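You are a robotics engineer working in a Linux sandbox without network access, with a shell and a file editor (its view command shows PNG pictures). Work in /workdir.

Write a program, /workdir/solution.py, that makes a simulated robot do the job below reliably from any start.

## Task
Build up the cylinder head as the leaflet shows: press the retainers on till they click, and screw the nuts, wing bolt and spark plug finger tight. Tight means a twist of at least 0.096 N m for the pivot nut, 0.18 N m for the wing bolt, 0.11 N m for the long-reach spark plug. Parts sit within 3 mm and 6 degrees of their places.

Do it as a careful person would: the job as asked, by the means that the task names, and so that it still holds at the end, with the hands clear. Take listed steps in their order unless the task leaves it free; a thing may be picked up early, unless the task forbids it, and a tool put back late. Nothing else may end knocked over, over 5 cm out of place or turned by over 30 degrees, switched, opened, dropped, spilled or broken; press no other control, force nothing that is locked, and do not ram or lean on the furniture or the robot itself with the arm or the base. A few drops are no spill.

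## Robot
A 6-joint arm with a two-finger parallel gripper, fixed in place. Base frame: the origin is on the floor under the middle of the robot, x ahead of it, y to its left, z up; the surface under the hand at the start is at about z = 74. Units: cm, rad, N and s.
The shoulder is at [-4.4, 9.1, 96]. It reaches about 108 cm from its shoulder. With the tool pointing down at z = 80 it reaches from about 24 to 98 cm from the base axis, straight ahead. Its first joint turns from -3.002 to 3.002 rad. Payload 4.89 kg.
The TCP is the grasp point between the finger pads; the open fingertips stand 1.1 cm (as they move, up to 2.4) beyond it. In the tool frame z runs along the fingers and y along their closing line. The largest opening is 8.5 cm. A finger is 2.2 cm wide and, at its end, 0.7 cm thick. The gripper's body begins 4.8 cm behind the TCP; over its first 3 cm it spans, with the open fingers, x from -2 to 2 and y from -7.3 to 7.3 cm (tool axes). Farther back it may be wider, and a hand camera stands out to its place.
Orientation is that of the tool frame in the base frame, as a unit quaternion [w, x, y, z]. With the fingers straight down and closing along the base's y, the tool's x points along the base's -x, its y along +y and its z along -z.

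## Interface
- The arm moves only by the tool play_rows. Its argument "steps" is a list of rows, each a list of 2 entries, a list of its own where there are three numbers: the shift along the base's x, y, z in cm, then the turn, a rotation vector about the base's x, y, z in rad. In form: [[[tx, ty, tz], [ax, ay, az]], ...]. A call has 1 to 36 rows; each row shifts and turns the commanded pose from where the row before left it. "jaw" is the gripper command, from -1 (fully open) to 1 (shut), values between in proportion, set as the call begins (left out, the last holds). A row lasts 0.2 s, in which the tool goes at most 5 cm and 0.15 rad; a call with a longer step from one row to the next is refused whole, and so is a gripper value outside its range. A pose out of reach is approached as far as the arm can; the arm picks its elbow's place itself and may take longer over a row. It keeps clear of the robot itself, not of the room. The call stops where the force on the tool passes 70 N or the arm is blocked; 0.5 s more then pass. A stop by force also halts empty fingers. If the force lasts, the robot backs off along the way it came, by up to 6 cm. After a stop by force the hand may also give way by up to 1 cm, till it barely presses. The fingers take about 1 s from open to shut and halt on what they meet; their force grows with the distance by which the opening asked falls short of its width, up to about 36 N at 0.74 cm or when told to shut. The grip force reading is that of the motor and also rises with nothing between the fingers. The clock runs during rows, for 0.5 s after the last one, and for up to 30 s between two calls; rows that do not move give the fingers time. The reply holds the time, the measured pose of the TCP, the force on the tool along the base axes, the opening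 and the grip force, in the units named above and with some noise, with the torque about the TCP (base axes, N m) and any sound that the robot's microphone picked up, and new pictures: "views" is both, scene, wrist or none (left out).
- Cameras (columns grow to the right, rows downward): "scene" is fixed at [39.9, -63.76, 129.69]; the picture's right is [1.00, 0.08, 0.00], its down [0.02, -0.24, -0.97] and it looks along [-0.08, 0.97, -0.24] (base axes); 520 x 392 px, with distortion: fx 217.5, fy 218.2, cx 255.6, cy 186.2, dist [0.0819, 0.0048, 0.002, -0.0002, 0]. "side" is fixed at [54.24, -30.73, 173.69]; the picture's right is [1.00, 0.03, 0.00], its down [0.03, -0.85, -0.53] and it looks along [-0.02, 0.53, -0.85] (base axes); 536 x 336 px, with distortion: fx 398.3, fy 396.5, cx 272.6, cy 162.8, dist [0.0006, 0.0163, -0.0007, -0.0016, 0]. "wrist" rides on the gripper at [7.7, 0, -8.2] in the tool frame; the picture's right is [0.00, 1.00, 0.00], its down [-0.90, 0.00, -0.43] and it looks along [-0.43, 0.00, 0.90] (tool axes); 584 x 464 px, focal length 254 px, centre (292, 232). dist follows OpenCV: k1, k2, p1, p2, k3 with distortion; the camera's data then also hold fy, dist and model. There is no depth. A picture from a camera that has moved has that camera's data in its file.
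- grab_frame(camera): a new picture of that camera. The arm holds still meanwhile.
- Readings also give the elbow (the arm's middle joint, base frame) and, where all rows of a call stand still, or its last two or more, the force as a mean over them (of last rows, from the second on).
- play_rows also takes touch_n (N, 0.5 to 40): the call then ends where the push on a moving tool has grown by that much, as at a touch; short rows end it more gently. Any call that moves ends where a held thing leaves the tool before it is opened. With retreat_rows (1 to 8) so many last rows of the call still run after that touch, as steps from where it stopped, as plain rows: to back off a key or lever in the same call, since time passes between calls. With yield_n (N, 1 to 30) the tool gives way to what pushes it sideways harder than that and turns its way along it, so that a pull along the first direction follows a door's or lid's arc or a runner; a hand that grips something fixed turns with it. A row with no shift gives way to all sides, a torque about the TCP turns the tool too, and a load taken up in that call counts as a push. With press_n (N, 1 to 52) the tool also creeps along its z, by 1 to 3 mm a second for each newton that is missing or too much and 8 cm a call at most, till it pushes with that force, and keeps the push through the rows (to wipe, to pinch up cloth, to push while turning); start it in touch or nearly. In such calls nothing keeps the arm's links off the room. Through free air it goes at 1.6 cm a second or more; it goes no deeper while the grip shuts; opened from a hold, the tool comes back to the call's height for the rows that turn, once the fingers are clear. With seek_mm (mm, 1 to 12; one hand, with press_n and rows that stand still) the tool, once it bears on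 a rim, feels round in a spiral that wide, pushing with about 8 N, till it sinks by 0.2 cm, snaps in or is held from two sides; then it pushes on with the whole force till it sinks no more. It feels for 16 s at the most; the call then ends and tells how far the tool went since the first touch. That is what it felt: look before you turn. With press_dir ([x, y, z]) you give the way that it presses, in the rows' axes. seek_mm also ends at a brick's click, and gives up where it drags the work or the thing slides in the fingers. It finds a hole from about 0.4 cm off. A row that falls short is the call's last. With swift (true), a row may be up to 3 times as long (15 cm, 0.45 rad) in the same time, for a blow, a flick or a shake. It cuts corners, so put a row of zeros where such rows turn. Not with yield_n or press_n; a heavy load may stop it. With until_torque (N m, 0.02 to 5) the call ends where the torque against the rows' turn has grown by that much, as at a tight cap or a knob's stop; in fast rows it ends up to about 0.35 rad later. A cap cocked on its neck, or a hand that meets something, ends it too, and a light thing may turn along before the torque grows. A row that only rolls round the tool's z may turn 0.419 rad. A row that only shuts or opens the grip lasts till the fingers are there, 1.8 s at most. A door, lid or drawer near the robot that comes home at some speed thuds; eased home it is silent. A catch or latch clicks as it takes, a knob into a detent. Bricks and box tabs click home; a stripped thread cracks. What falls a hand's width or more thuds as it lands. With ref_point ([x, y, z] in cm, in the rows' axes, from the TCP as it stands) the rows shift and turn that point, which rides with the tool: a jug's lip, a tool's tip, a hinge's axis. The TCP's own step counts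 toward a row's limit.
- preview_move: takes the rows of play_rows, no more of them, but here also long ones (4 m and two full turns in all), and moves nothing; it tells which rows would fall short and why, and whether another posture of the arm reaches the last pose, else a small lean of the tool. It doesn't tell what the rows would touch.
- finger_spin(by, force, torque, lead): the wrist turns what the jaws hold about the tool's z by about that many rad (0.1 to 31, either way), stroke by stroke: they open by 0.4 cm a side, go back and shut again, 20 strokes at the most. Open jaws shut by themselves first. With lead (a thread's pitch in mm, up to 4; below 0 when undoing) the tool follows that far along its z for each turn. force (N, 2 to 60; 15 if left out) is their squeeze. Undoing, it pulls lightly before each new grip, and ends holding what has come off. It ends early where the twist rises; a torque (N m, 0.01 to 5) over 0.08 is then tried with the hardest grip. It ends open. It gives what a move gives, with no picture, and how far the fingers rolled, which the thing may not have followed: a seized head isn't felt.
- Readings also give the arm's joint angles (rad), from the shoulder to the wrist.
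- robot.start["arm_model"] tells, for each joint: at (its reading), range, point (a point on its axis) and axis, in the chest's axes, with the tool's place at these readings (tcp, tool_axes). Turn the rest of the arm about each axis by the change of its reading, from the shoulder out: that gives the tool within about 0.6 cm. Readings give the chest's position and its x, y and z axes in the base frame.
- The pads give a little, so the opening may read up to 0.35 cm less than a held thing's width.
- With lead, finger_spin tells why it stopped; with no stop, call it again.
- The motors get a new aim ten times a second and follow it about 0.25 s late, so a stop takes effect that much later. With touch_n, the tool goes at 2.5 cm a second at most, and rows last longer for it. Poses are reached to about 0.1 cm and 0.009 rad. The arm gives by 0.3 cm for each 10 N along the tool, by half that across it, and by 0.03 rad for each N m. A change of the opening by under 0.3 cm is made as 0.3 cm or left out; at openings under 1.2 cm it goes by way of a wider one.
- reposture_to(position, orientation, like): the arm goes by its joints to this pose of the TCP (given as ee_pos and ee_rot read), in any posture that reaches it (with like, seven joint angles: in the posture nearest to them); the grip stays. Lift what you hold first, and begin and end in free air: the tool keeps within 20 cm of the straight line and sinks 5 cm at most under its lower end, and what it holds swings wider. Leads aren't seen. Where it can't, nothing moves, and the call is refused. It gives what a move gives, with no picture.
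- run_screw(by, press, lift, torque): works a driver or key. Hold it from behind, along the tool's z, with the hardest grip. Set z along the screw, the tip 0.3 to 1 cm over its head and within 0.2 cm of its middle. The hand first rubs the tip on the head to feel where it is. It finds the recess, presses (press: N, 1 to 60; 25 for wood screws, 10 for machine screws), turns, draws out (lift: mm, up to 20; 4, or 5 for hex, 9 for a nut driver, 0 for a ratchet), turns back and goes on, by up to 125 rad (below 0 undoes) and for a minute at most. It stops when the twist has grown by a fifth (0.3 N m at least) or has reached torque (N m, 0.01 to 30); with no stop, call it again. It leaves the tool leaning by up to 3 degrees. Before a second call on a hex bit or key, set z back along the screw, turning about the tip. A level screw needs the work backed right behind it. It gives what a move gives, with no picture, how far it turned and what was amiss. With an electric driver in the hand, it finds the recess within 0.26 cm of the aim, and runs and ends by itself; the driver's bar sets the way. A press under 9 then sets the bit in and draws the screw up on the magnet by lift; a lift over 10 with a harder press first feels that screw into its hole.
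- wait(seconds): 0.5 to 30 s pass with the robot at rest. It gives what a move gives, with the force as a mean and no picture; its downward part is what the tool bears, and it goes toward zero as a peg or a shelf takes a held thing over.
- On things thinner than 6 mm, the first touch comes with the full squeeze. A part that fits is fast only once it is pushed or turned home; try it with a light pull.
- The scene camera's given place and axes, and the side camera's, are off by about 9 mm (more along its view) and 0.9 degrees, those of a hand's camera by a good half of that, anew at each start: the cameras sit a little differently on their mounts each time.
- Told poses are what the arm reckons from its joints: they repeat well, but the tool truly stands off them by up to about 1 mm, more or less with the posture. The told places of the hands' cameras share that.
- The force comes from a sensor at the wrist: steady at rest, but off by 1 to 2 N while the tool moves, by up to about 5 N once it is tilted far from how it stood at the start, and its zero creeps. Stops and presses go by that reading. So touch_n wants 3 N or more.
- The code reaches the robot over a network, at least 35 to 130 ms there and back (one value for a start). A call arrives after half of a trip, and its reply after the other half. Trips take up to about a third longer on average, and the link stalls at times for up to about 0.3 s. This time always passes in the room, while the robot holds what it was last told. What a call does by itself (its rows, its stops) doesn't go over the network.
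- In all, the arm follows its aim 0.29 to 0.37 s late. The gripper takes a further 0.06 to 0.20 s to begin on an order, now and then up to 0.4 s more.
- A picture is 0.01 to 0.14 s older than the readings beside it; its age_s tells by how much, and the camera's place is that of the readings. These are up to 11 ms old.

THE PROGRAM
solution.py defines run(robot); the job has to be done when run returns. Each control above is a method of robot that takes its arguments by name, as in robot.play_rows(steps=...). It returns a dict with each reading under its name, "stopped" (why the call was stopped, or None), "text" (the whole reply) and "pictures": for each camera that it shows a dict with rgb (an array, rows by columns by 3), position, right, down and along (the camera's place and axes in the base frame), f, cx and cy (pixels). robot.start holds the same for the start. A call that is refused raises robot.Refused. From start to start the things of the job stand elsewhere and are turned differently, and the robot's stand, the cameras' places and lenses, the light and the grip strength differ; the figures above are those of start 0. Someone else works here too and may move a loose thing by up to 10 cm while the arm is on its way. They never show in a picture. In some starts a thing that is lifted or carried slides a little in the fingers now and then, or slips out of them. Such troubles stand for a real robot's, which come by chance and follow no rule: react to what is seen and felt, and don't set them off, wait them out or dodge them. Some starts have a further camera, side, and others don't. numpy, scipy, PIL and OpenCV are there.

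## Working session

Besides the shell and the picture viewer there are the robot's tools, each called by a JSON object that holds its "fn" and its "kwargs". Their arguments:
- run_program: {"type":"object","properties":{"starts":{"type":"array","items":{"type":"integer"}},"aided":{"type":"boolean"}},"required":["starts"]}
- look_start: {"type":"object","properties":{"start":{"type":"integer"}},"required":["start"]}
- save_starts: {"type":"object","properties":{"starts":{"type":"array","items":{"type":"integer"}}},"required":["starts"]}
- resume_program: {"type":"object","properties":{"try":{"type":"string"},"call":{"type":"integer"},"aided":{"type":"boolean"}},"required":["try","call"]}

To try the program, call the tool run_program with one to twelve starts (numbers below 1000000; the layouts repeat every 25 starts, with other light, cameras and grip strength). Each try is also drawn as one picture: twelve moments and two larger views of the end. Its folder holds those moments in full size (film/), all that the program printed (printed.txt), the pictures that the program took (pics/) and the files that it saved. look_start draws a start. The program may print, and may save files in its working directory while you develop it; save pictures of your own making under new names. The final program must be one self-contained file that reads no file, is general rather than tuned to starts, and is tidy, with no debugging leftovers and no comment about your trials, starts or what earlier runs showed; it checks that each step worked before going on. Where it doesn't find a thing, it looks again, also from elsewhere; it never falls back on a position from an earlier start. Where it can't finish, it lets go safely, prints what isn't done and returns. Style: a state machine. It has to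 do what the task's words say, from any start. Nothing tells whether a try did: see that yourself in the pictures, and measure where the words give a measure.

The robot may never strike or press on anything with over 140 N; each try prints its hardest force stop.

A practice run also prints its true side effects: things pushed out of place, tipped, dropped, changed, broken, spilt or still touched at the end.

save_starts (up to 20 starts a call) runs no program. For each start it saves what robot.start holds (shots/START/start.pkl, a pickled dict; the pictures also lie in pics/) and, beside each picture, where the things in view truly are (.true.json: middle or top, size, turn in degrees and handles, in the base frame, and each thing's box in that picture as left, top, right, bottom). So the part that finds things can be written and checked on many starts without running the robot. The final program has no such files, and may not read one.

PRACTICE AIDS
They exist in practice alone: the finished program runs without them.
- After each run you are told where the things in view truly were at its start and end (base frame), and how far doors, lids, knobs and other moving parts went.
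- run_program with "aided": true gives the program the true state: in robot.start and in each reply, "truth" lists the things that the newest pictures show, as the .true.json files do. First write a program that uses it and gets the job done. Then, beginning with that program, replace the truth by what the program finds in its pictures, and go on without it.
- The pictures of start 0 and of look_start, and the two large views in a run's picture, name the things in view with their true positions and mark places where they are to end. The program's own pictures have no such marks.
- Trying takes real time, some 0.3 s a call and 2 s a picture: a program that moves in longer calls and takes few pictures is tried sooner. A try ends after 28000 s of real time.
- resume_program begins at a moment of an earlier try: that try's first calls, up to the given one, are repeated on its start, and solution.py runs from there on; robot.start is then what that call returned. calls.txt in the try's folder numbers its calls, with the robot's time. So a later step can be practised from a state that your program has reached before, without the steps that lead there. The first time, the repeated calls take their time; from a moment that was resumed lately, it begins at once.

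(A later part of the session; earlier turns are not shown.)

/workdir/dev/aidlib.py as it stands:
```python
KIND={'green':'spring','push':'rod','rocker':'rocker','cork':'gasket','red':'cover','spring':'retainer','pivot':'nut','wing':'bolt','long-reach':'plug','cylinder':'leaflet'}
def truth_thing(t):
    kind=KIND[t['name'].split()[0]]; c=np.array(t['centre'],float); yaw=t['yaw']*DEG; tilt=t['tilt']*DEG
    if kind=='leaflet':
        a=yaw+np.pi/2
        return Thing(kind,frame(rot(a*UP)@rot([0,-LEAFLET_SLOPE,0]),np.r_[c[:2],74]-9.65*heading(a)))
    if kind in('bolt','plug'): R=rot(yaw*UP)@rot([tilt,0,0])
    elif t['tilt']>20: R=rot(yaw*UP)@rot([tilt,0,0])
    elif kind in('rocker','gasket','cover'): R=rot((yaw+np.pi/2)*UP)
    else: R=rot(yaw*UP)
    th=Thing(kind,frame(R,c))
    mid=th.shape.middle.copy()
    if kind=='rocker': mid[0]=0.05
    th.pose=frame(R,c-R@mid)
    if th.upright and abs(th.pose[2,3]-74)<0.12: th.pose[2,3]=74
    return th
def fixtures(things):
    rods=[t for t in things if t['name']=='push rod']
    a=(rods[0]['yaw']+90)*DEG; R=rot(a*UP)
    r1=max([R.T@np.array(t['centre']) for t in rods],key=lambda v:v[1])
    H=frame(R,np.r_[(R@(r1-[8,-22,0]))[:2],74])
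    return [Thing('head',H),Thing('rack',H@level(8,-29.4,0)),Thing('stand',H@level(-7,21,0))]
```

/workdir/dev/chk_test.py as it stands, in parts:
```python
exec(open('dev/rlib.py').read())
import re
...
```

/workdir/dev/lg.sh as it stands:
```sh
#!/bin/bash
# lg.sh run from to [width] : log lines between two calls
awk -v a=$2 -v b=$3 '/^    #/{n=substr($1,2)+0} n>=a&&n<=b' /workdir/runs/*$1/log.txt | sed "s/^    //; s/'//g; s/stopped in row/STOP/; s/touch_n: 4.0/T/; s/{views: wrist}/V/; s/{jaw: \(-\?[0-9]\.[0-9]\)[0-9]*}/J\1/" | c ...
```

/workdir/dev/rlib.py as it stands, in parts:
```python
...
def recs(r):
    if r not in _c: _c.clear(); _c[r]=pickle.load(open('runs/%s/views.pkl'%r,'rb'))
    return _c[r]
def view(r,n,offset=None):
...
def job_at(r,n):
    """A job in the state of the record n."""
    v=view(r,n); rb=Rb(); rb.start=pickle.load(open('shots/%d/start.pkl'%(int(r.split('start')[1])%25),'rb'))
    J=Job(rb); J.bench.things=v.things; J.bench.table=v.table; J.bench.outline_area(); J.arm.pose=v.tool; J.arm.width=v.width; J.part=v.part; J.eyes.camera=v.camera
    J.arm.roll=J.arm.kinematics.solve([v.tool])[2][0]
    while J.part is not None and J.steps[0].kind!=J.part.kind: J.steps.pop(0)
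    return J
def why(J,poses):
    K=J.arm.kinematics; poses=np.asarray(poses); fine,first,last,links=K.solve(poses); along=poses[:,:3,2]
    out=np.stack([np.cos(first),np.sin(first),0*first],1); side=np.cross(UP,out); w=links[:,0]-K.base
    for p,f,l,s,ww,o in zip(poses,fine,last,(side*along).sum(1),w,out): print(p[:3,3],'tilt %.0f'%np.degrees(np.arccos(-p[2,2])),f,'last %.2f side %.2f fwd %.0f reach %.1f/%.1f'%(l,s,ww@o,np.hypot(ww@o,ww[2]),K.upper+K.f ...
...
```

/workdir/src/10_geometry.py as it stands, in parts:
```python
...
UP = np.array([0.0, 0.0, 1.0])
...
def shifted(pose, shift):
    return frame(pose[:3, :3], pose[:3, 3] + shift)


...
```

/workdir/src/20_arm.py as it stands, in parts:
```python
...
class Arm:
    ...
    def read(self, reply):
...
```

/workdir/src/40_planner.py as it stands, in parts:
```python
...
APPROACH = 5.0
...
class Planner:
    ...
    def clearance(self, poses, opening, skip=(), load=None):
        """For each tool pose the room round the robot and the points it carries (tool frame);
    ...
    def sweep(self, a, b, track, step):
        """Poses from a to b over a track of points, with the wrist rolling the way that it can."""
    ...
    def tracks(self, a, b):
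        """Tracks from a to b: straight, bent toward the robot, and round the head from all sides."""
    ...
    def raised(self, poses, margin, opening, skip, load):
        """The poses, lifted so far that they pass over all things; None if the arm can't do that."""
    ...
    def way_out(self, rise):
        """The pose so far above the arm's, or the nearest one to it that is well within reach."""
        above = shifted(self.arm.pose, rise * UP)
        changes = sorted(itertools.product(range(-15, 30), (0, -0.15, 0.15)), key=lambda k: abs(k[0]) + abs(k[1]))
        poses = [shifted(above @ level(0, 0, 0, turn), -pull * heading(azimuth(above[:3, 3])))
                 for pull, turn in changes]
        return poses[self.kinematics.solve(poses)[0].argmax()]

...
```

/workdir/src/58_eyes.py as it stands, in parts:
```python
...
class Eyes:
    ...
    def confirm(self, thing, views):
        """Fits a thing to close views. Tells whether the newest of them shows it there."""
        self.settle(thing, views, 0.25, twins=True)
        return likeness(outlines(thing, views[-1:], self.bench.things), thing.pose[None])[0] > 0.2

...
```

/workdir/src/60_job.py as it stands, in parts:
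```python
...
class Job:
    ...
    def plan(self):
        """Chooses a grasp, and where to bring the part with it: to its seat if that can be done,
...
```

{"fn": "run_program", "kwargs": {"starts": [610,613,614,622,623,624,602,619], "aided": true}}

```text
start 610: the program ran to its end; ended at 1838 s after 741 calls; force stops 0; side effects: none; picture: runs/040_start610/film.png
truly, at the start (base frame, cm): green valve spring middle [44.1, -30.3, 75.2], turned -43.0 degrees; push rod middle [69.0, -27.0, 79.2], turned -90.0 degrees; rocker arm middle [70.1, -21.5, 74.7], turned -71.0 degrees; green valve spring middle [78.0, -39.8, 75.2], turned -163.0 degrees; push rod middle [69.0, -31.5, 79.2], turned -90.0 degrees; rocker arm middle [38.3, -16.8, 74.7], turned -34.0 degrees; cork cover gasket middle [54.0, 16.0, 75.5], turned -90.0 degrees; red rocker cover middle [68.8, 17.4, 78.0], turned 37.0 degrees; spring retainer middle [84.1, -37.0, 74.5], turned -38.0 degrees; pivot nut middle [44.2, -15.5, 74.6], turned 95.0 degrees; spring retainer middle [76.0, -34.7, 74.5], turned 104.0 degrees; pivot nut middle [54.5, -27.2, 74.6], turned 84.0 degrees; wing bolt middle [59.6, -28.7, 74.7], turned 6.0 degrees; long-reach spark plug middle [51.6, -16.7, 75.0], turned 31.0 degrees; cylinder head leaflet middle [90.9, -7.0, 87.3], turned -90.0 degrees
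truly, at the end (base frame, cm): green valve spring middle [63.6, -7.6, 85.2], turned -29.0 degrees; push rod middle [58.6, -7.6, 82.7], turned -75.0 degrees; rocker arm middle [61.0, -7.6, 88.3], turned -90.0 degrees; green valve spring middle [63.6, -2.3, 85.2], turned -119.0 degrees; push rod middle [58.6, -2.3, 82.7], turned -60.0 degrees; rocker arm middle [61.0, -2.4, 88.3], turned -89.0 degrees; cork cover gasket middle [61.0, -5.0, 84.1], turned -90.0 degrees; red rocker cover middle [61.0, -4.9, 88.3], turned -90.0 degrees; spring retainer middle [63.6, -2.4, 86.7], turned -23.0 degrees; pivot nut middle [61.0, -7.6, 89.6], turned 146.0 degrees; spring retainer middle [63.6, -7.6, 86.7], turned 93.0 degrees; pivot nut middle [61.0, -2.4, 89.6], turned 151.0 degrees; wing bolt middle [61.0, -5.0, 89.6], turned 10.0 degrees; long-reach spark plug middle [61.0, -14.0, 84.6], turned 180.0 degrees; cylinder head leaflet middle [90.9, -7.0, 87.3], turned -90.0 degrees
left 0 calls 741 cpu 65 |

start 613: the program ran to its end; ended at 1778 s after 758 calls; force stops 0; side effects: none; picture: runs/040_start613/film.png
truly, at the start (base frame, cm): green valve spring middle [73.9, 16.1, 75.2], turned 147.0 degrees; push rod middle [82.0, 29.7, 79.2], turned -45.0 degrees; rocker arm middle [61.7, 56.6, 74.7], turned 26.0 degrees; green valve spring middle [53.8, 18.7, 75.2], turned -151.0 degrees; push rod middle [85.2, 26.5, 79.2], turned -45.0 degrees; rocker arm middle [60.2, 12.8, 74.7], turned 12.0 degrees; cork cover gasket middle [41.0, 49.5, 75.5], turned -45.0 degrees; red rocker cover middle [47.2, 28.4, 78.0], turned -99.0 degrees; spring retainer middle [86.2, -0.6, 74.5], turned -100.0 degrees; pivot nut middle [91.6, 27.0, 74.6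], turned 146.0 degrees; spring retainer middle [79.0, 5.0, 74.5], turned -25.0 degrees; pivot nut middle [85.7, 10.1, 74.6], turned -144.0 degrees; wing bolt middle [80.1, 39.2, 74.7], turned 1.0 degrees; long-reach spark plug middle [61.2, 22.8, 75.0], turned -172.0 degrees
truly, at the end (base frame, cm): green valve spring middle [60.8, 43.3, 85.2], turned -167.0 degrees; push rod middle [60.9, 36.0, 82.7], turned -16.0 degrees; rocker arm middle [62.7, 37.7, 88.3], turned -44.0 degrees; green valve spring middle [64.5, 39.6, 85.2], turned -107.0 degrees; push rod middle [57.3, 39.8, 82.7], turned -16.0 degrees; rocker arm middle [58.9, 41.4, 88.3], turned -45.0 degrees; cork cover gasket middle [60.8, 39.6, 84.1], turned 135.0 degrees; red rocker cover middle [60.8, 39.6, 88.3], turned -45.0 degrees; spring retainer middle [60.8, 43.3, 86.7], turned -71.0 degrees; pivot nut middle [62.7, 37.8, 89.6], turned -170.0 degrees; spring retainer middle [64.5, 39.6, 86.7], turned 5.0 degrees; pivot nut middle [59.0, 41.4, 89.6], turned -45.0 degrees; wing bolt middle [60.8, 39.6, 89.6], turned 48.0 degrees; long-reach spark plug middle [67.2, 33.2, 84.6], turned 178.0 degrees; cylinder head leaflet middle [83.3, 59.3, 87.3], turned -45.0 degrees
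left 0 calls 758 cpu 67 |

start 614: the program ran to its end; ended at 2090 s after 890 calls; force stops 0; side effects: none; picture: runs/040_start614/film.png
truly, at the start (base frame, cm): green valve spring middle [56.4, 27.7, 75.2], turned -66.0 degrees; push rod middle [64.3, 40.3, 79.2], turned -45.0 degrees; rocker arm middle [32.3, 34.7, 74.7], turned -133.0 degrees; green valve spring middle [34.5, 26.5, 75.2], turned 62.0 degrees; push rod middle [67.5, 37.1, 79.2], turned -45.0 degrees; rocker arm middle [79.7, 14.5, 74.7], turned 8.0 degrees; cork cover gasket middle [23.7, 60.2, 75.5], turned -37.0 degrees; red rocker cover middle [30.0, 83.0, 78.0], turned 67.0 degrees; spring retainer middle [65.6, 25.2, 74.5], turned -14.0 degrees; pivot nut middle [59.0, 54.8, 74.6], turned -76.0 degrees; spring retainer middle [44.6, 28.5, 74.5], turned 81.0 degrees; pivot nut middle [75.9, 38.2, 74.6], turned 6.0 degrees; wing bolt middle [47.1, 69.8, 74.7], turned 14.0 degrees; long-reach spark plug middle [78.1, 11.4, 75.0], turned 11.0 degrees
truly, at the end (base frame, cm): green valve spring middle [43.1, 53.8, 85.2], turned -37.0 degrees; push rod middle [43.3, 46.7, 82.7], turned -30.0 degrees; rocker arm middle [45.0, 48.3, 88.3], turned -45.0 degrees; green valve spring middle [46.8, 50.2, 85.2], turned 62.0 degrees; push rod middle [39.6, 50.4, 82.7], turned -29.0 degrees; rocker arm middle [41.3, 51.9, 88.3], turned -46.0 degrees; cork cover gasket middle [43.1, 50.2, 84.1], turned -45.0 degrees; red rocker cover middle [43.1, 50.2, 88.3], turned -45.0 degrees; spring retainer middle [43.1, 53.9, 86.7], turned 12.0 degrees; pivot nut middle [45.0, 48.4, 89.6], turned -105.0 degrees; spring retainer middle [46.8, 50.2, 86.7], turned 96.0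 degrees; pivot nut middle [41.3, 52.0, 89.6], turned 15.0 degrees; wing bolt middle [43.1, 50.2, 89.6], turned 146.0 degrees; long-reach spark plug middle [49.5, 43.8, 84.6], turned 165.0 degrees; cylinder head leaflet middle [65.7, 69.9, 87.3], turned -45.0 degrees
left 0 calls 890 cpu 84 | #535 heard: thud | #535 put(gasket): part slipped out of fingers | #537 search gasket

start 622: the program ran to its end; ended at 1924 s after 770 calls; force stops 0; side effects: none; picture: runs/040_start622/film.png
truly, at the start (base frame, cm): green valve spring middle [73.8, 41.9, 75.2], turned 8.0 degrees; push rod middle [67.9, 36.8, 79.2], turned -45.0 degrees; rocker arm middle [36.3, 32.2, 74.7], turned -75.0 degrees; green valve spring middle [58.7, 30.6, 75.2], turned -138.0 degrees; push rod middle [71.1, 33.6, 79.2], turned -45.0 degrees; rocker arm middle [43.8, 18.7, 74.7], turned -92.0 degrees; cork cover gasket middle [26.4, 56.6, 75.5], turned -38.0 degrees; red rocker cover middle [41.0, 67.4, 78.0], turned 61.0 degrees; spring retainer middle [60.8, 13.6, 74.5], turned 66.0 degrees; pivot nut middle [59.5, 36.3, 74.6], turned -53.0 degrees; spring retainer middle [67.2, 20.4, 74.5], turned -122.0 degrees; pivot nut middle [63.5, 45.0, 74.6], turned 125.0 degrees; wing bolt middle [48.8, 30.8, 74.7], turned -151.0 degrees; long-reach spark plug middle [53.2, 11.3, 75.0], turned -122.0 degrees
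truly, at the end (base frame, cm): green valve spring middle [46.7, 50.3, 85.2], turned 54.0 degrees; push rod middle [46.8, 43.1, 82.7], turned -30.0 degrees; rocker arm middle [48.5, 44.8, 88.3], turned -45.0 degrees; green valve spring middle [50.3, 46.7, 85.2], turned -139.0 degrees; push rod middle [43.1, 46.8, 82.7], turned -30.0 degrees; rocker arm middle [44.8, 48.5, 88.3], turned -45.0 degrees; cork cover gasket middle [46.6, 46.6, 84.1], turned -45.0 degrees; red rocker cover middle [46.7, 46.6, 88.3], turned -45.0 degrees; spring retainer middle [46.7, 50.3, 86.7], turned 96.0 degrees; pivot nut middle [48.5, 44.8, 89.6], turned -98.0 degrees; spring retainer middle [50.3, 46.7, 86.7], turned -108.0 degrees; pivot nut middle [44.8, 48.5, 89.6], turned -154.0 degrees; wing bolt middle [46.7, 46.7, 89.6], turned 130.0 degrees; long-reach spark plug middle [53.0, 40.3, 84.6], turned 165.0 degrees; cylinder head leaflet middle [69.2, 66.4, 87.3], turned -45.0 degrees
left 0 calls 770 cpu 74 |

start 623: the program ran to its end; ended at 1090 s after 390 calls; force stops 0; side effects: none; picture: runs/040_start623/film.png
truly, at the start (base frame, cm): green valve spring middle [54.4, -58.4, 75.2], turned 120.0 degrees; push rod middle [69.0, -37.0, 79.2], turned -90.0 degrees; rocker arm middle [79.4, -54.2, 74.7], turned -78.0 degrees; green valve spring middle [59.0, -34.9, 75.2], turned 164.0 degrees; push rod middle [69.0, -41.5, 79.2], turned -90.0 degrees; rocker arm middle [53.8, -49.9, 74.7], turned -101.0 degrees; cork cover gasket middle [53.8, 5.7, 75.5], turned -84.0 degrees; red rocker cover middle [71.6, 11.4, 78.0], turned 24.0 degrees; spring retainer middle [53.4, -39.9, 74.5], turned -64.0 degrees; pivot nut middle [66.2, -31.0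, 74.6], turned -132.0 degrees; spring retainer middle [41.2, -51.5, 74.5], turned 126.0 degrees; pivot nut middle [77.3, -27.5, 74.6], turned -65.0 degrees; wing bolt middle [44.8, -35.0, 74.7], turned -16.0 degrees; long-reach spark plug middle [73.1, -43.0, 75.0], turned -25.0 degrees
truly, at the end (base frame, cm): green valve spring middle [63.6, -12.3, 85.2], turned 180.0 degrees; push rod middle [58.7, -17.5, 82.7], turned -60.0 degrees; rocker arm middle [79.4, -54.2, 74.7], turned -78.0 degrees; green valve spring middle [63.6, -17.6, 85.2], turned 179.0 degrees; push rod middle [58.6, -12.4, 82.7], turned -60.0 degrees; rocker arm middle [61.0, -17.6, 88.3], turned -91.0 degrees; cork cover gasket middle [53.8, 5.7, 75.5], turned -84.0 degrees; red rocker cover middle [71.6, 11.4, 78.0], turned 24.0 degrees; spring retainer middle [63.6, -17.6, 86.7], turned -49.0 degrees; pivot nut middle [66.2, -31.0, 74.6], turned -132.0 degrees; spring retainer middle [63.6, -12.4, 86.7], turned 150.0 degrees; pivot nut middle [77.3, -27.5, 74.6], turned -65.0 degrees; wing bolt middle [44.8, -35.0, 74.7], turned -16.0 degrees; long-reach spark plug middle [73.1, -43.0, 75.0], turned -25.0 degrees
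Not done, as there is no free way for the arm: rocker arm, pivot nut, pivot nut, cover gasket, rocker cover, wing bolt, spark plug
left 7 calls 390 cpu 77 | #267 fetch(rocker): there is no free way for arm | #275 fetch(rocker): there is no free way for arm | #283 fetch(rocker): there is no free way for arm | #291 fetch(rocker): there is no free way for arm | #299 fetch(rocker): there is no free way for arm | #307 fetch(rocker): there is no free way for arm | #315 fetch(rocker): there is no free way for arm | #323 fetch(rocker): there is no free way for arm | #331 fetch(r

start 624: the program ran to its end; ended at 2280 s after 913 calls; force stops 0; side effects: none; picture: runs/040_start624/film.png
truly, at the start (base frame, cm): green valve spring middle [72.4, 21.8, 75.2], turned 36.0 degrees; push rod middle [71.4, 40.3, 79.2], turned -45.0 degrees; rocker arm middle [67.3, 53.3, 74.7], turned 40.0 degrees; green valve spring middle [41.7, 40.6, 75.2], turned 124.0 degrees; push rod middle [74.6, 37.1, 79.2], turned -45.0 degrees; rocker arm middle [69.7, 11.2, 74.7], turned 143.0 degrees; cork cover gasket middle [30.0, 60.7, 75.5], turned -45.0 degrees; red rocker cover middle [42.8, 71.6, 78.0], turned 166.0 degrees; spring retainer middle [82.3, 41.5, 74.5], turned 141.0 degrees; pivot nut middle [88.1, 17.7, 74.6], turned -60.0 degrees; spring retainer middle [47.0, 11.9, 74.5], turned -176.0 degrees; pivot nut middle [44.0, 34.7, 74.6], turned -89.0 degrees; wing bolt middle [91.9, 44.4, 74.7], turned 38.0 degrees; long-reach spark plug middle [58.2, 34.2, 75.0], turned -85.0 degrees
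truly, at the end (base frame, cm): green valve spring middle [50.3, 53.9, 85.2], turned 81.0 degrees; push rod middle [50.4, 46.7, 82.7], turned -30.0 degrees; rocker arm middle [52.1, 48.4, 88.3], turned -45.0 degrees; green valve spring middle [53.9, 50.1, 85.2], turned 108.0 degrees; push rod middle [46.6, 50.3, 82.7], turned -33.0 degrees; rocker arm middle [48.4, 52.0, 88.3], turned -46.0 degrees; cork cover gasket middle [50.2, 50.2, 84.1], turned -45.0 degrees; red rocker cover middle [50.2, 50.2, 88.3], turned 135.0 degrees; spring retainer middle [53.9, 50.2, 86.7], turned 110.0 degrees; pivot nut middle [48.4, 52.0, 89.6], turned 26.0 degrees; spring retainer middle [50.2, 53.9, 86.7], turned -145.0 degrees; pivot nut middle [52.0, 48.4, 89.6], turned -37.0 degrees; wing bolt middle [50.2, 50.2, 89.6], turned 106.0 degrees; long-reach spark plug middle [56.6, 43.8, 84.6], turned 167.0 degrees; cylinder head leaflet middle [72.7, 69.9, 87.3], turned -45.0 degrees
left 0 calls 913 cpu 122 | #220 fetch(rod): part slipped out of fingers | #222 search rod | #577 fetch(bolt): there is no free way for arm | #594 fetch(bolt): fingers did not close on wing bolt | #638 put(bolt): part slipped out of fingers | #640 search bolt

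start 602: the program ran to its end; ended at 1848 s after 789 calls; force stops 0; side effects: none; picture: runs/040_start602/film.png
truly, at the start (base frame, cm): green valve spring middle [79.4, -42.8, 75.2], turned 48.0 degrees; push rod middle [69.0, -27.0, 79.2], turned -90.0 degrees; rocker arm middle [45.3, -17.0, 74.7], turned 118.0 degrees; green valve spring middle [73.1, -4.9, 75.2], turned -130.0 degrees; push rod middle [69.0, -31.5, 79.2], turned -90.0 degrees; rocker arm middle [61.2, -24.1, 74.7], turned 93.0 degrees; cork cover gasket middle [54.0, 16.0, 75.5], turned -90.0 degrees; red rocker cover middle [76.7, 23.7, 78.0], turned 103.0 degrees; spring retainer middle [53.5, -22.1, 74.5], turned 133.0 degrees; pivot nut middle [51.0, -31.8, 74.6], turned -88.0 degrees; spring retainer middle [58.0, -38.2, 74.5], turned -149.0 degrees; pivot nut middle [36.8, -19.3, 74.6], turned 73.0 degrees; wing bolt middle [57.9, -59.2, 74.7], turned -139.0 degrees; long-reach spark plug middle [46.1, -46.0, 75.0], turned -77.0 degrees
truly, at the end (base frame, cm): green valve spring middle [63.6, -2.3, 85.2], turned 90.0 degrees; push rod middle [58.6, -7.6, 82.7], turned -75.0 degrees; rocker arm middle [61.0, -2.4, 88.3], turned -90.0 degrees; green valve spring middle [63.6, -7.6, 85.2], turned -86.0 degrees; push rod middle [58.6, -2.3, 82.7], turned -60.0 degrees; rocker arm middle [60.9, -7.6, 88.3], turned -89.0 degrees; cork cover gasket middle [61.0, -5.0, 84.1], turned -90.0 degrees; red rocker cover middle [61.0, -4.9, 88.3], turned 90.0 degrees; spring retainer middle [63.6, -7.6, 86.7], turned 128.0 degrees; pivot nut middle [61.0, -2.4, 89.6], turned -28.0 degrees; spring retainer middle [63.6, -2.4, 86.7], turned -134.0 degrees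; pivot nut middle [61.0, -7.6, 89.6], turned -155.0 degrees; wing bolt middle [61.0, -5.0, 89.6], turned -3.0 degrees; long-reach spark plug middle [61.0, -14.0, 84.6], turned 120.0 degrees; cylinder head leaflet middle [88.5, -10.0, 87.3], turned -85.0 degrees
left 0 calls 789 cpu 75 |

start 619: the program ran to its end; ended at 2039 s after 869 calls; force stops 0; side effects: none; picture: runs/040_start619/film.png
truly, at the start (base frame, cm): green valve spring middle [68.6, -0.1, 75.2], turned -51.0 degrees; push rod middle [82.0, 29.7, 79.2], turned -45.0 degrees; rocker arm middle [48.1, 33.0, 74.7], turned -29.0 degrees; green valve spring middle [95.7, 23.9, 75.2], turned -167.0 degrees; push rod middle [85.2, 26.5, 79.2], turned -45.0 degrees; rocker arm middle [76.4, 21.5, 74.7], turned -154.0 degrees; cork cover gasket middle [40.7, 50.4, 75.5], turned -42.0 degrees; red rocker cover middle [53.7, 60.3, 78.0], turned -115.0 degrees; spring retainer middle [82.8, 9.8, 74.5], turned 120.0 degrees; pivot nut middle [91.4, 29.2, 74.6], turned -15.0 degrees; spring retainer middle [81.0, 17.0, 74.5], turned -59.0 degrees; pivot nut middle [68.9, 52.1, 74.6], turned 24.0 degrees; wing bolt middle [58.5, 10.8, 74.7], turned 42.0 degrees; long-reach spark plug middle [88.8, 14.0, 75.0], turned -130.0 degrees
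truly, at the end (base frame, cm): green valve spring middle [60.8, 43.3, 85.2], turned 22.0 degrees; push rod middle [60.9, 36.1, 82.7], turned -14.0 degrees; rocker arm middle [62.6, 37.7, 88.3], turned -45.0 degrees; green valve spring middle [64.4, 39.6, 85.2], turned 30.0 degrees; push rod middle [57.2, 39.8, 82.7], turned -16.0 degrees; rocker arm middle [58.9, 41.5, 88.3], turned -45.0 degrees; cork cover gasket middle [60.8, 39.6, 84.1], turned -44.0 degrees; red rocker cover middle [60.8, 39.6, 88.3], turned 135.0 degrees; spring retainer middle [60.8, 43.3, 86.7], turned 149.0 degrees; pivot nut middle [59.0, 41.4, 89.6], turned 73.0 degrees; spring retainer middle [64.5, 39.6, 86.7], turned -43.0 degrees; pivot nut middle [62.7, 37.8, 89.6], turned 130.0 degrees; wing bolt middle [60.8, 39.6, 89.6], turned 49.0 degrees; long-reach spark plug middle [67.2, 33.2, 84.6], turned 105.0 degrees; cylinder head leaflet middle [83.6, 58.5, 87.3], turned -45.0 degrees
left 0 calls 869 cpu 92 | #673 search plug | #732 put(plug): part slipped out of fingers | #734 search plug
```

```bash
cd /workdir && dev/lg.sh 040_start623 258 284 130 | head -50; dev/lg.sh 040_start624 570 600 130 | grep -v "^#"
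```

```text
#258 t728 n23 J-1.0 p(60.92,-17.60,100.08) w8.52 f(0.30,0.50,-0.40) tq-0.01 r-2.36  
#259 t729 n1 V p(60.91,-17.60,100.09) w8.52 f(0.40,0.41,-0.24) tq-0.01 r-2.35  
#260 t734 n19 J-1.0 p(60.91,-17.61,100.15) w8.52 f(0.30,0.00,-0.40) tq-0.02 r-0.79  
#261 t735 n1 V p(60.91,-17.61,100.15) w8.52 f(0.31,-0.06,-0.52) tq-0.02 r-0.79  
#262 t740 n20 J-1.0 p(60.96,-17.63,100.14) w8.52 f(0.50,0.40,-0.70) tq-0.02 r0.79  
#263 t740 n1 V p(60.96,-17.63,100.14) w8.52 f(0.33,0.22,-0.57) tq-0.01 r0.79  
#264 t745 n20 J-1.0 p(60.94,-17.56,100.10) w8.52 f(0.70,0.20,0.10) tq-0.01 r2.35  
#265 t746 n1 V p(60.94,-17.56,100.10) w8.52 f(0.61,0.38,0.17) tq-0.01 r2.35  
INSP rocker like 0.72 off(-0.01,-0.01,0.01) rot(-0.13,0.16,-0.81) err (-0.01,0.00,0.09) tilt 0/0 truth [61.0, -17.6, 88.3] y-91 t0
== choose #265 rocker cpu 53
== look #265 rocker cpu 53
#266 t753 n27 J-1.0 p(78.25,-53.45,84.80) w8.52 f(0.20,0.30,-0.30) tq0.00 r-0.19  
#267 t754 n1 V p(78.25,-53.45,84.79) w8.52 f(0.15,0.62,0.03) tq0.00 r-0.19  
CONF rocker True like 0.70 moved(0.00,-0.00,-0.00) err (0.01,0.04,0.07) tilt 0/0
== fetch #267 rocker cpu 54
PLAN rocker -> seat hold 0 tilt 0 open 3.5 cost 0.0 cpu 0.0
NOTE fetch(rocker): there is no free way for the arm
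== recover #267 rocker cpu 54
#268 t755 n1 J-1.0 p(78.25,-53.45,84.79) w8.52 f(0.14,0.63,0.03) tq0.00 r-0.19  
#269 t757 n8  p(78.23,-53.42,89.80) w8.52 f(0.30,0.00,-0.70) tq-0.02 r-0.19  
== examine #269 rocker cpu 54
#270 t761 n13 J-1.0 p(77.54,-52.39,84.82) w8.52 f(0.40,0.50,0.20) tq0.01 r-0.97  
#271 t762 n1 V p(77.54,-52.38,84.82) w8.52 f(0.21,0.57,0.00) tq0.00 r-0.97  
#272 t767 n19 J-1.0 p(76.99,-53.12,84.86) w8.52 f(0.30,0.70,-0.70) tq-0.01 r0.59  
#273 t768 n1 V p(77.00,-53.12,84.85) w8.52 f(0.54,0.64,-0.62) tq-0.01 r0.59  
#274 t772 n20 J-1.0 p(78.62,-54.34,84.84) w8.52 f(0.70,0.30,-0.40) tq0.01 r2.17  
#275 t773 n1 V p(78.63,-54.34,84.85) w8.52 f(0.46,0.32,-0.17) tq0.01 r2.17  
IDENT #275 0.61  err (0.02,0.06,0.07) tilt 0/0
== fetch #275 rocker cpu 55
PLAN rocker -> seat hold 0 tilt 0 open 3.5 cost 0.0 cpu 0.0
NOTE fetch(rocker): there is no free way for the arm
== recover #275 rocker cpu 55
#276 t776 n1 J-1.0 p(78.63,-54.33,84.84) w8.52 f(0.43,0.32,-0.18) tq0.01 r2.17  
#277 t778 n8  p(77.85,-53.79,89.84) w8.52 f(0.40,0.00,-0.60) tq-0.03 r2.17  
== examine #277 rocker cpu 55
#278 t783 n21 J-1.0 p(77.02,-53.18,84.83) w8.52 f(0.70,0.00,-0.40) tq0.00 r0.59  
#279 t784 n1 V p(77.02,-53.17,84.84) w8.52 f(0.58,0.07,-0.56) tq0.02 r0.59  
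#280 t789 n20 J-1.0 p(77.59,-52.27,84.81) w8.52 f(0.70,0.10,0.00) tq0.00 r-0.97  
#281 t790 n1 V p(77.59,-52.27,84.82) w8.52 f(0.81,-0.05,-0.18) tq0.00 r-0.97  
#282 t794 n19 J-1.0 p(79.22,-53.46,84.85) w8.52 f(0.10,0.10,-0.50) tq-0.01 r-2.54  
#283 t795 n1 V p(79.22,-53.47,84.86) w8.52 f(0.28,0.25,-0.41) tq0.00 r-2.54  
IDENT #283 0.70  err (0.04,0.06,0.05) tilt 0/0
== fetch #283 rocker cpu 56
PLAN rocker -> seat hold 0 tilt 0 open 3.5 cost 0.0 cpu 0.0
NOTE fetch(rocker): there is no free way for the arm
== recover #283 rocker cpu 57
#284 t797 n1 J-1.0 p(79.22,-53.47,84.86) w8.52 f(0.29,0.21,-0.39) tq0.00 r-2.54  
INSP cover like 0.77 off(0.04,-0.05,-0.17) rot(-0.42,-0.25,0.27) err (0.02,0.04,-0.13) tilt 0/0 truth [50.2, 50.2, 88.3] y135 t0
== choose #573 bolt cpu 55
== look #573 bolt cpu 55
CONF bolt True like 0.51 moved(-0.01,0.07,0.19) err (0.06,0.20,0.00) tilt 85/85
== fetch #575 bolt cpu 55
PLAN bolt -> table hold 4 tilt 12 open 2.2 cost 2.4 cpu 0.2
CONF bolt True like 0.56 moved(-0.11,0.03,0.01) err (-0.05,0.22,0.01) tilt 85/85
PLAN bolt -> table hold 2 tilt 12 open 2.2 cost 2.0 cpu 0.2
NOTE fetch(bolt): there is no free way for the arm
== recover #577 bolt cpu 57
== examine #579 bolt cpu 57
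IDENT #587 0.56  err (-0.03,0.21,0.00) tilt 85/85
== fetch #587 bolt cpu 67
PLAN bolt -> table hold 4 tilt 12 open 2.2 cost 2.4 cpu 0.2
CONF bolt True like 0.53 moved(-0.01,0.01,0.00) err (-0.04,0.22,0.01) tilt 85/85
PLAN bolt -> table hold 4 tilt 12 open 2.2 cost 2.4 cpu 0.2
NOTE fetch(bolt): the fingers did not close on the wing bolt
== recover #594 bolt cpu 69
== examine #596 bolt cpu 69
```

```bash
cd /workdir && cat > dev/t1.py <<'EOF'
exec(open('dev/rlib.py').read())
J=job_at('040_start623',267); J.arm.pose=recs('040_start623')[[d['n'] for d in recs('040_start623')].index(267)]['pose']
J.eyes.confirm(J.part,[view('040_start623',267)]); J.plan(); P=J.planner; goal=shifted(J.grasp.pose,APPROACH*UP); st=P.way_out(0)
why(J,[J.arm.pose,st,goal]); print(P.clearance([st,goal],3.5))
for tr in list(P.tracks(st,goal))[:4]:
    ps=P.sweep(st,goal,tr,4); c=P.clearance(ps,3.5); print(c.round(1)); r=P.raised(ps,1.0,3.5,(),None); print(r is None)
why(J,P.sweep(st,goal,[],4))
EOF
python dev/t1.py;  dev/lg.sh 040_start624 587 640 130 | grep -v " V \|^==" | head -70
```

```text
[ 78.25 -53.45  84.79] tilt 0 True last -0.19 side 0.01 fwd 79 reach 80.0/81.7
[ 78.25 -53.45  84.79] tilt 0 True last -0.19 side 0.01 fwd 79 reach 80.0/81.7
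[ 79.36 -54.17  81.8 ] tilt 0 True last -0.99 side 0.00 fwd 80 reach 80.8/81.7
[3.5 3.5]
[3.5 3.5 3.5 3.5 3.5 3.5 3.5 3.5 3.5 3.5]
True
[3.5 3.5 3.5 3.5 3.5 3.  3.3 3.5 3.5 3.5]
True
[3.5 3.5 3.5 3.5 3.5 3.5 2.4 2.4 2.7 3.5 3.5]
True
[ 3.5  3.5  3.5  1.9 -0.6 -0.9 -0.5  0.1  1.4  2.9  3.5  3.5  3.5  3.5  3.5  3.5  3.5  3.5  3.5  3.5  3.5]
True
[ 78.25 -53.45  84.79] tilt 0 True last -0.19 side 0.01 fwd 79 reach 80.0/81.7
[ 78.37 -53.53  84.46] tilt 0 True last -0.28 side 0.00 fwd 79 reach 80.1/81.7
[ 78.5  -53.61  84.13] tilt 0 True last -0.36 side 0.00 fwd 79 reach 80.2/81.7
[ 78.62 -53.69  83.79] tilt 0 True last -0.45 side 0.00 fwd 79 reach 80.3/81.7
[ 78.74 -53.77  83.46] tilt 0 True last -0.54 side 0.00 fwd 80 reach 80.4/81.7
[ 78.87 -53.85  83.13] tilt 0 True last -0.63 side 0.00 fwd 80 reach 80.4/81.7
[ 78.99 -53.93  82.8 ] tilt 0 True last -0.72 side 0.00 fwd 80 reach 80.5/81.7
[ 79.11 -54.01  82.46] tilt 0 True last -0.81 side 0.00 fwd 80 reach 80.6/81.7
[ 79.24 -54.09  82.13] tilt 0 True last -0.90 side 0.00 fwd 80 reach 80.7/81.7
[ 79.36 -54.17  81.8 ] tilt 0 True last -0.99 side 0.00 fwd 80 reach 80.8/81.7
IDENT #587 0.56  err (-0.03,0.21,0.00) tilt 85/85
PLAN bolt -> table hold 4 tilt 12 open 2.2 cost 2.4 cpu 0.2
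#588 t1509 n36 J0.4 p(89.99,44.21,84.43) w2.21 f(-0.30,0.20,-0.20) tq-0.04 r-1.04  
#589 t1512 n12 J0.4 p(90.98,45.01,81.86) w2.21 f(0.30,-0.40,-0.10) tq0.00 r-1.89  
CONF bolt True like 0.53 moved(-0.01,0.01,0.00) err (-0.04,0.22,0.01) tilt 85/85
PLAN bolt -> table hold 4 tilt 12 open 2.2 cost 2.4 cpu 0.2
#591 t1516 n5 J0.4 p(90.99,45.01,81.87) w2.21 f(0.70,-0.10,-0.30) tq0.01 r-1.89  
#592 t1519 n11 {T} p(90.91,45.03,77.88) w2.21 f(-0.50,0.90,0.50) tq-0.04 r-1.89  
#593 t1521 n7 {T} p(90.90,45.02,76.85) w2.21 f(0.50,0.70,-0.20) tq0.00 r-1.89  
#594 t1523 n1 J1.0 p(90.94,45.04,77.14) w0.00 f(0.00,0.98,2.90) tq-0.04 r-1.89  
NOTE fetch(bolt): the fingers did not close on the wing bolt
#595 t1525 n1 J0.8 p(90.94,45.03,77.17) w0.79 f(0.54,1.03,0.16) tq-0.04 r-1.89  
#596 t1527 n8  p(90.96,45.03,81.87) w0.79 f(-0.30,-0.10,-0.20) tq-0.01 r-1.89  
#597 t1530 n11 J-1.0 p(85.82,42.21,86.66) w8.52 f(0.40,0.00,-0.10) tq0.00 r-2.48  
#599 t1536 n19 J-1.0 p(84.04,41.31,86.70) w8.52 f(0.10,0.70,0.20) tq-0.01 r-0.90  
#601 t1541 n19 J-1.0 p(84.35,40.50,86.70) w8.52 f(0.10,1.20,0.00) tq-0.02 r0.66  
#603 t1547 n20 J-1.0 p(86.22,41.35,86.73) w8.47 f(0.10,-0.10,-0.30) tq-0.03 r2.23  
IDENT #604 0.49  err (-0.04,0.18,0.00) tilt 85/85
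PLAN bolt -> table hold 2 tilt 17 open 2.2 cost 2.8 cpu 0.3
#605 t1567 n36 J0.4 p(91.07,43.29,84.42) w2.23 f(-0.20,-0.20,0.00) tq0.01 r-0.95  
#606 t1571 n13 J0.4 p(92.44,43.86,82.00) w2.23 f(0.10,-0.70,0.70) tq0.03 r-1.87  
CONF bolt True like 0.53 moved(0.00,0.01,0.00) err (-0.03,0.19,0.00) tilt 85/85
PLAN bolt -> table hold 2 tilt 17 open 2.2 cost 2.8 cpu 0.4
#608 t1575 n4 J0.4 p(92.44,43.86,82.02) w2.23 f(0.10,-0.60,0.70) tq0.02 r-1.87  
#609 t1578 n10 {T} p(92.47,43.84,78.07) w2.23 f(-0.60,-0.10,1.00) tq0.01 r-1.87  
#610 t1580 n7 {T} p(92.48,43.92,76.97) w2.23 f(0.40,-0.20,1.10) tq0.00 r-1.87  
#611 t1582 n1 J1.0 p(92.47,43.91,76.96) w0.55 f(-0.19,0.02,0.84) tq-0.02 r-1.87  
#612 t1582 n1  p(92.48,43.91,76.96) w0.55 f(-0.31,0.07,0.75) tq-0.01 r-1.87  
#613 t1585 n8 {touch_n: 15} p(92.50,43.91,81.01) w0.55 f(0.10,-0.90,0.20) tq0.00 r-1.87  
#614 t1593 n36  p(77.83,29.28,83.17) w0.55 f(0.50,2.30,-1.50) tq0.03 r0.69  
#615 t1599 n24  p(68.81,20.21,80.17) w0.55 f(1.00,3.70,-2.60) tq0.20 r2.15  
HAND bolt change(-0.07,-0.01,-0.03) rot(-0.02,0.09,0.05) prior-err (-0.09,-0.04,0.08) tilt 85/86 err (-0.17,-0.04,0.04) tilt 85/86
#617 t1602 n6 {T} p(68.83,20.32,77.86) w0.55 f(0.70,4.00,-2.80) tq0.20 r2.15  
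#618 t1603 n2 {T} p(68.81,20.29,77.51) w0.55 f(0.30,3.40,-3.00) tq0.15 r2.15  
#619 t1606 n13 {T} p(68.84,20.29,76.46) w0.55 f(0.70,3.20,-1.90) tq0.13 r2.14 STOP 12: the force on the tool chan 
INS bolt table calls 4 d(0.02,-0.03,-0.09)
#620 t1607 n1 J0.6 p(68.84,20.28,76.51) w1.27 f(0.28,4.10,-0.92) tq0.15 r2.13  
#621 t1609 n6  p(69.82,18.20,79.07) w1.27 f(0.80,3.70,-2.60) tq0.20 r2.10  
#622 t1613 n14 J-1.0 p(66.86,19.93,86.68) w8.47 f(0.40,0.70,-0.30) tq-0.02 r2.17  
#624 t1619 n20 J-1.0 p(67.76,20.22,86.64) w8.47 f(-0.20,0.00,-0.40) tq-0.01 r0.60  
#626 t1624 n20 J-1.0 p(67.55,21.14,86.69) w8.47 f(0.11,0.29,-0.56) tq-0.02 r-0.96  
#628 t1630 n20 J-1.0 p(66.45,20.85,86.63) w8.47 f(0.20,0.00,-0.10) tq-0.02 r-2.53  
IDENT #629 0.58  err (-0.12,-0.09,0.00) tilt 85/85
PLAN bolt -> rack hold 2 tilt 45 open 2.2 cost 0.0 cpu 0.2
#630 t1651 n32 J0.4 p(68.26,22.03,81.53) w2.21 f(-0.90,1.80,-1.10) tq0.20 r-0.41  
CONF bolt True like 0.50 moved(0.02,0.01,-0.00) err (-0.10,-0.08,0.00) tilt 85/85
PLAN bolt -> rack hold 2 tilt 45 open 2.2 cost 0.0 cpu 0.1
#632 t1655 n4 J0.4 p(68.20,22.06,81.60) w2.21 f(-1.30,1.40,-1.00) tq0.18 r-0.41  
#633 t1658 n11 {T} p(68.30,21.99,77.61) w2.21 f(-1.40,1.90,-1.00) tq0.23 r-0.41  
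#634 t1660 n7 {T} p(68.19,22.02,76.62) w2.21 f(-2.00,1.70,-1.10) tq0.27 r-0.41  
#635 t1661 n1 J1.0 p(68.19,22.02,76.62) w0.55 f(-1.79,1.62,-0.96) tq0.23 r-0.41  
#636 t1662 n1  p(68.19,22.02,76.62) w0.55 f(-1.76,1.57,-0.91) tq0.24 r-0.41  
#637 t1665 n8 {touch_n: 15} p(68.19,22.02,80.64) w0.55 f(-1.10,1.50,-2.20) tq0.16 r-0.41  
#638 t1667 n26  p(70.16,24.74,84.10) w0.00 f(-0.50,0.90,-1.00) tq0.05 r-0.34 STOP 8: the held thing left the too 
NOTE put(bolt): the part slipped out of the fingers
#639 t1669 n1 J0.8 p(70.17,24.73,84.12) w0.79 f(-0.68,1.09,-0.94) tq0.06 r-0.34  
#640 t1671 n8  p(70.17,24.73,89.09) w0.79 f(-1.30,0.60,-0.90) tq0.06 r-0.34  
NOTE search bolt
```

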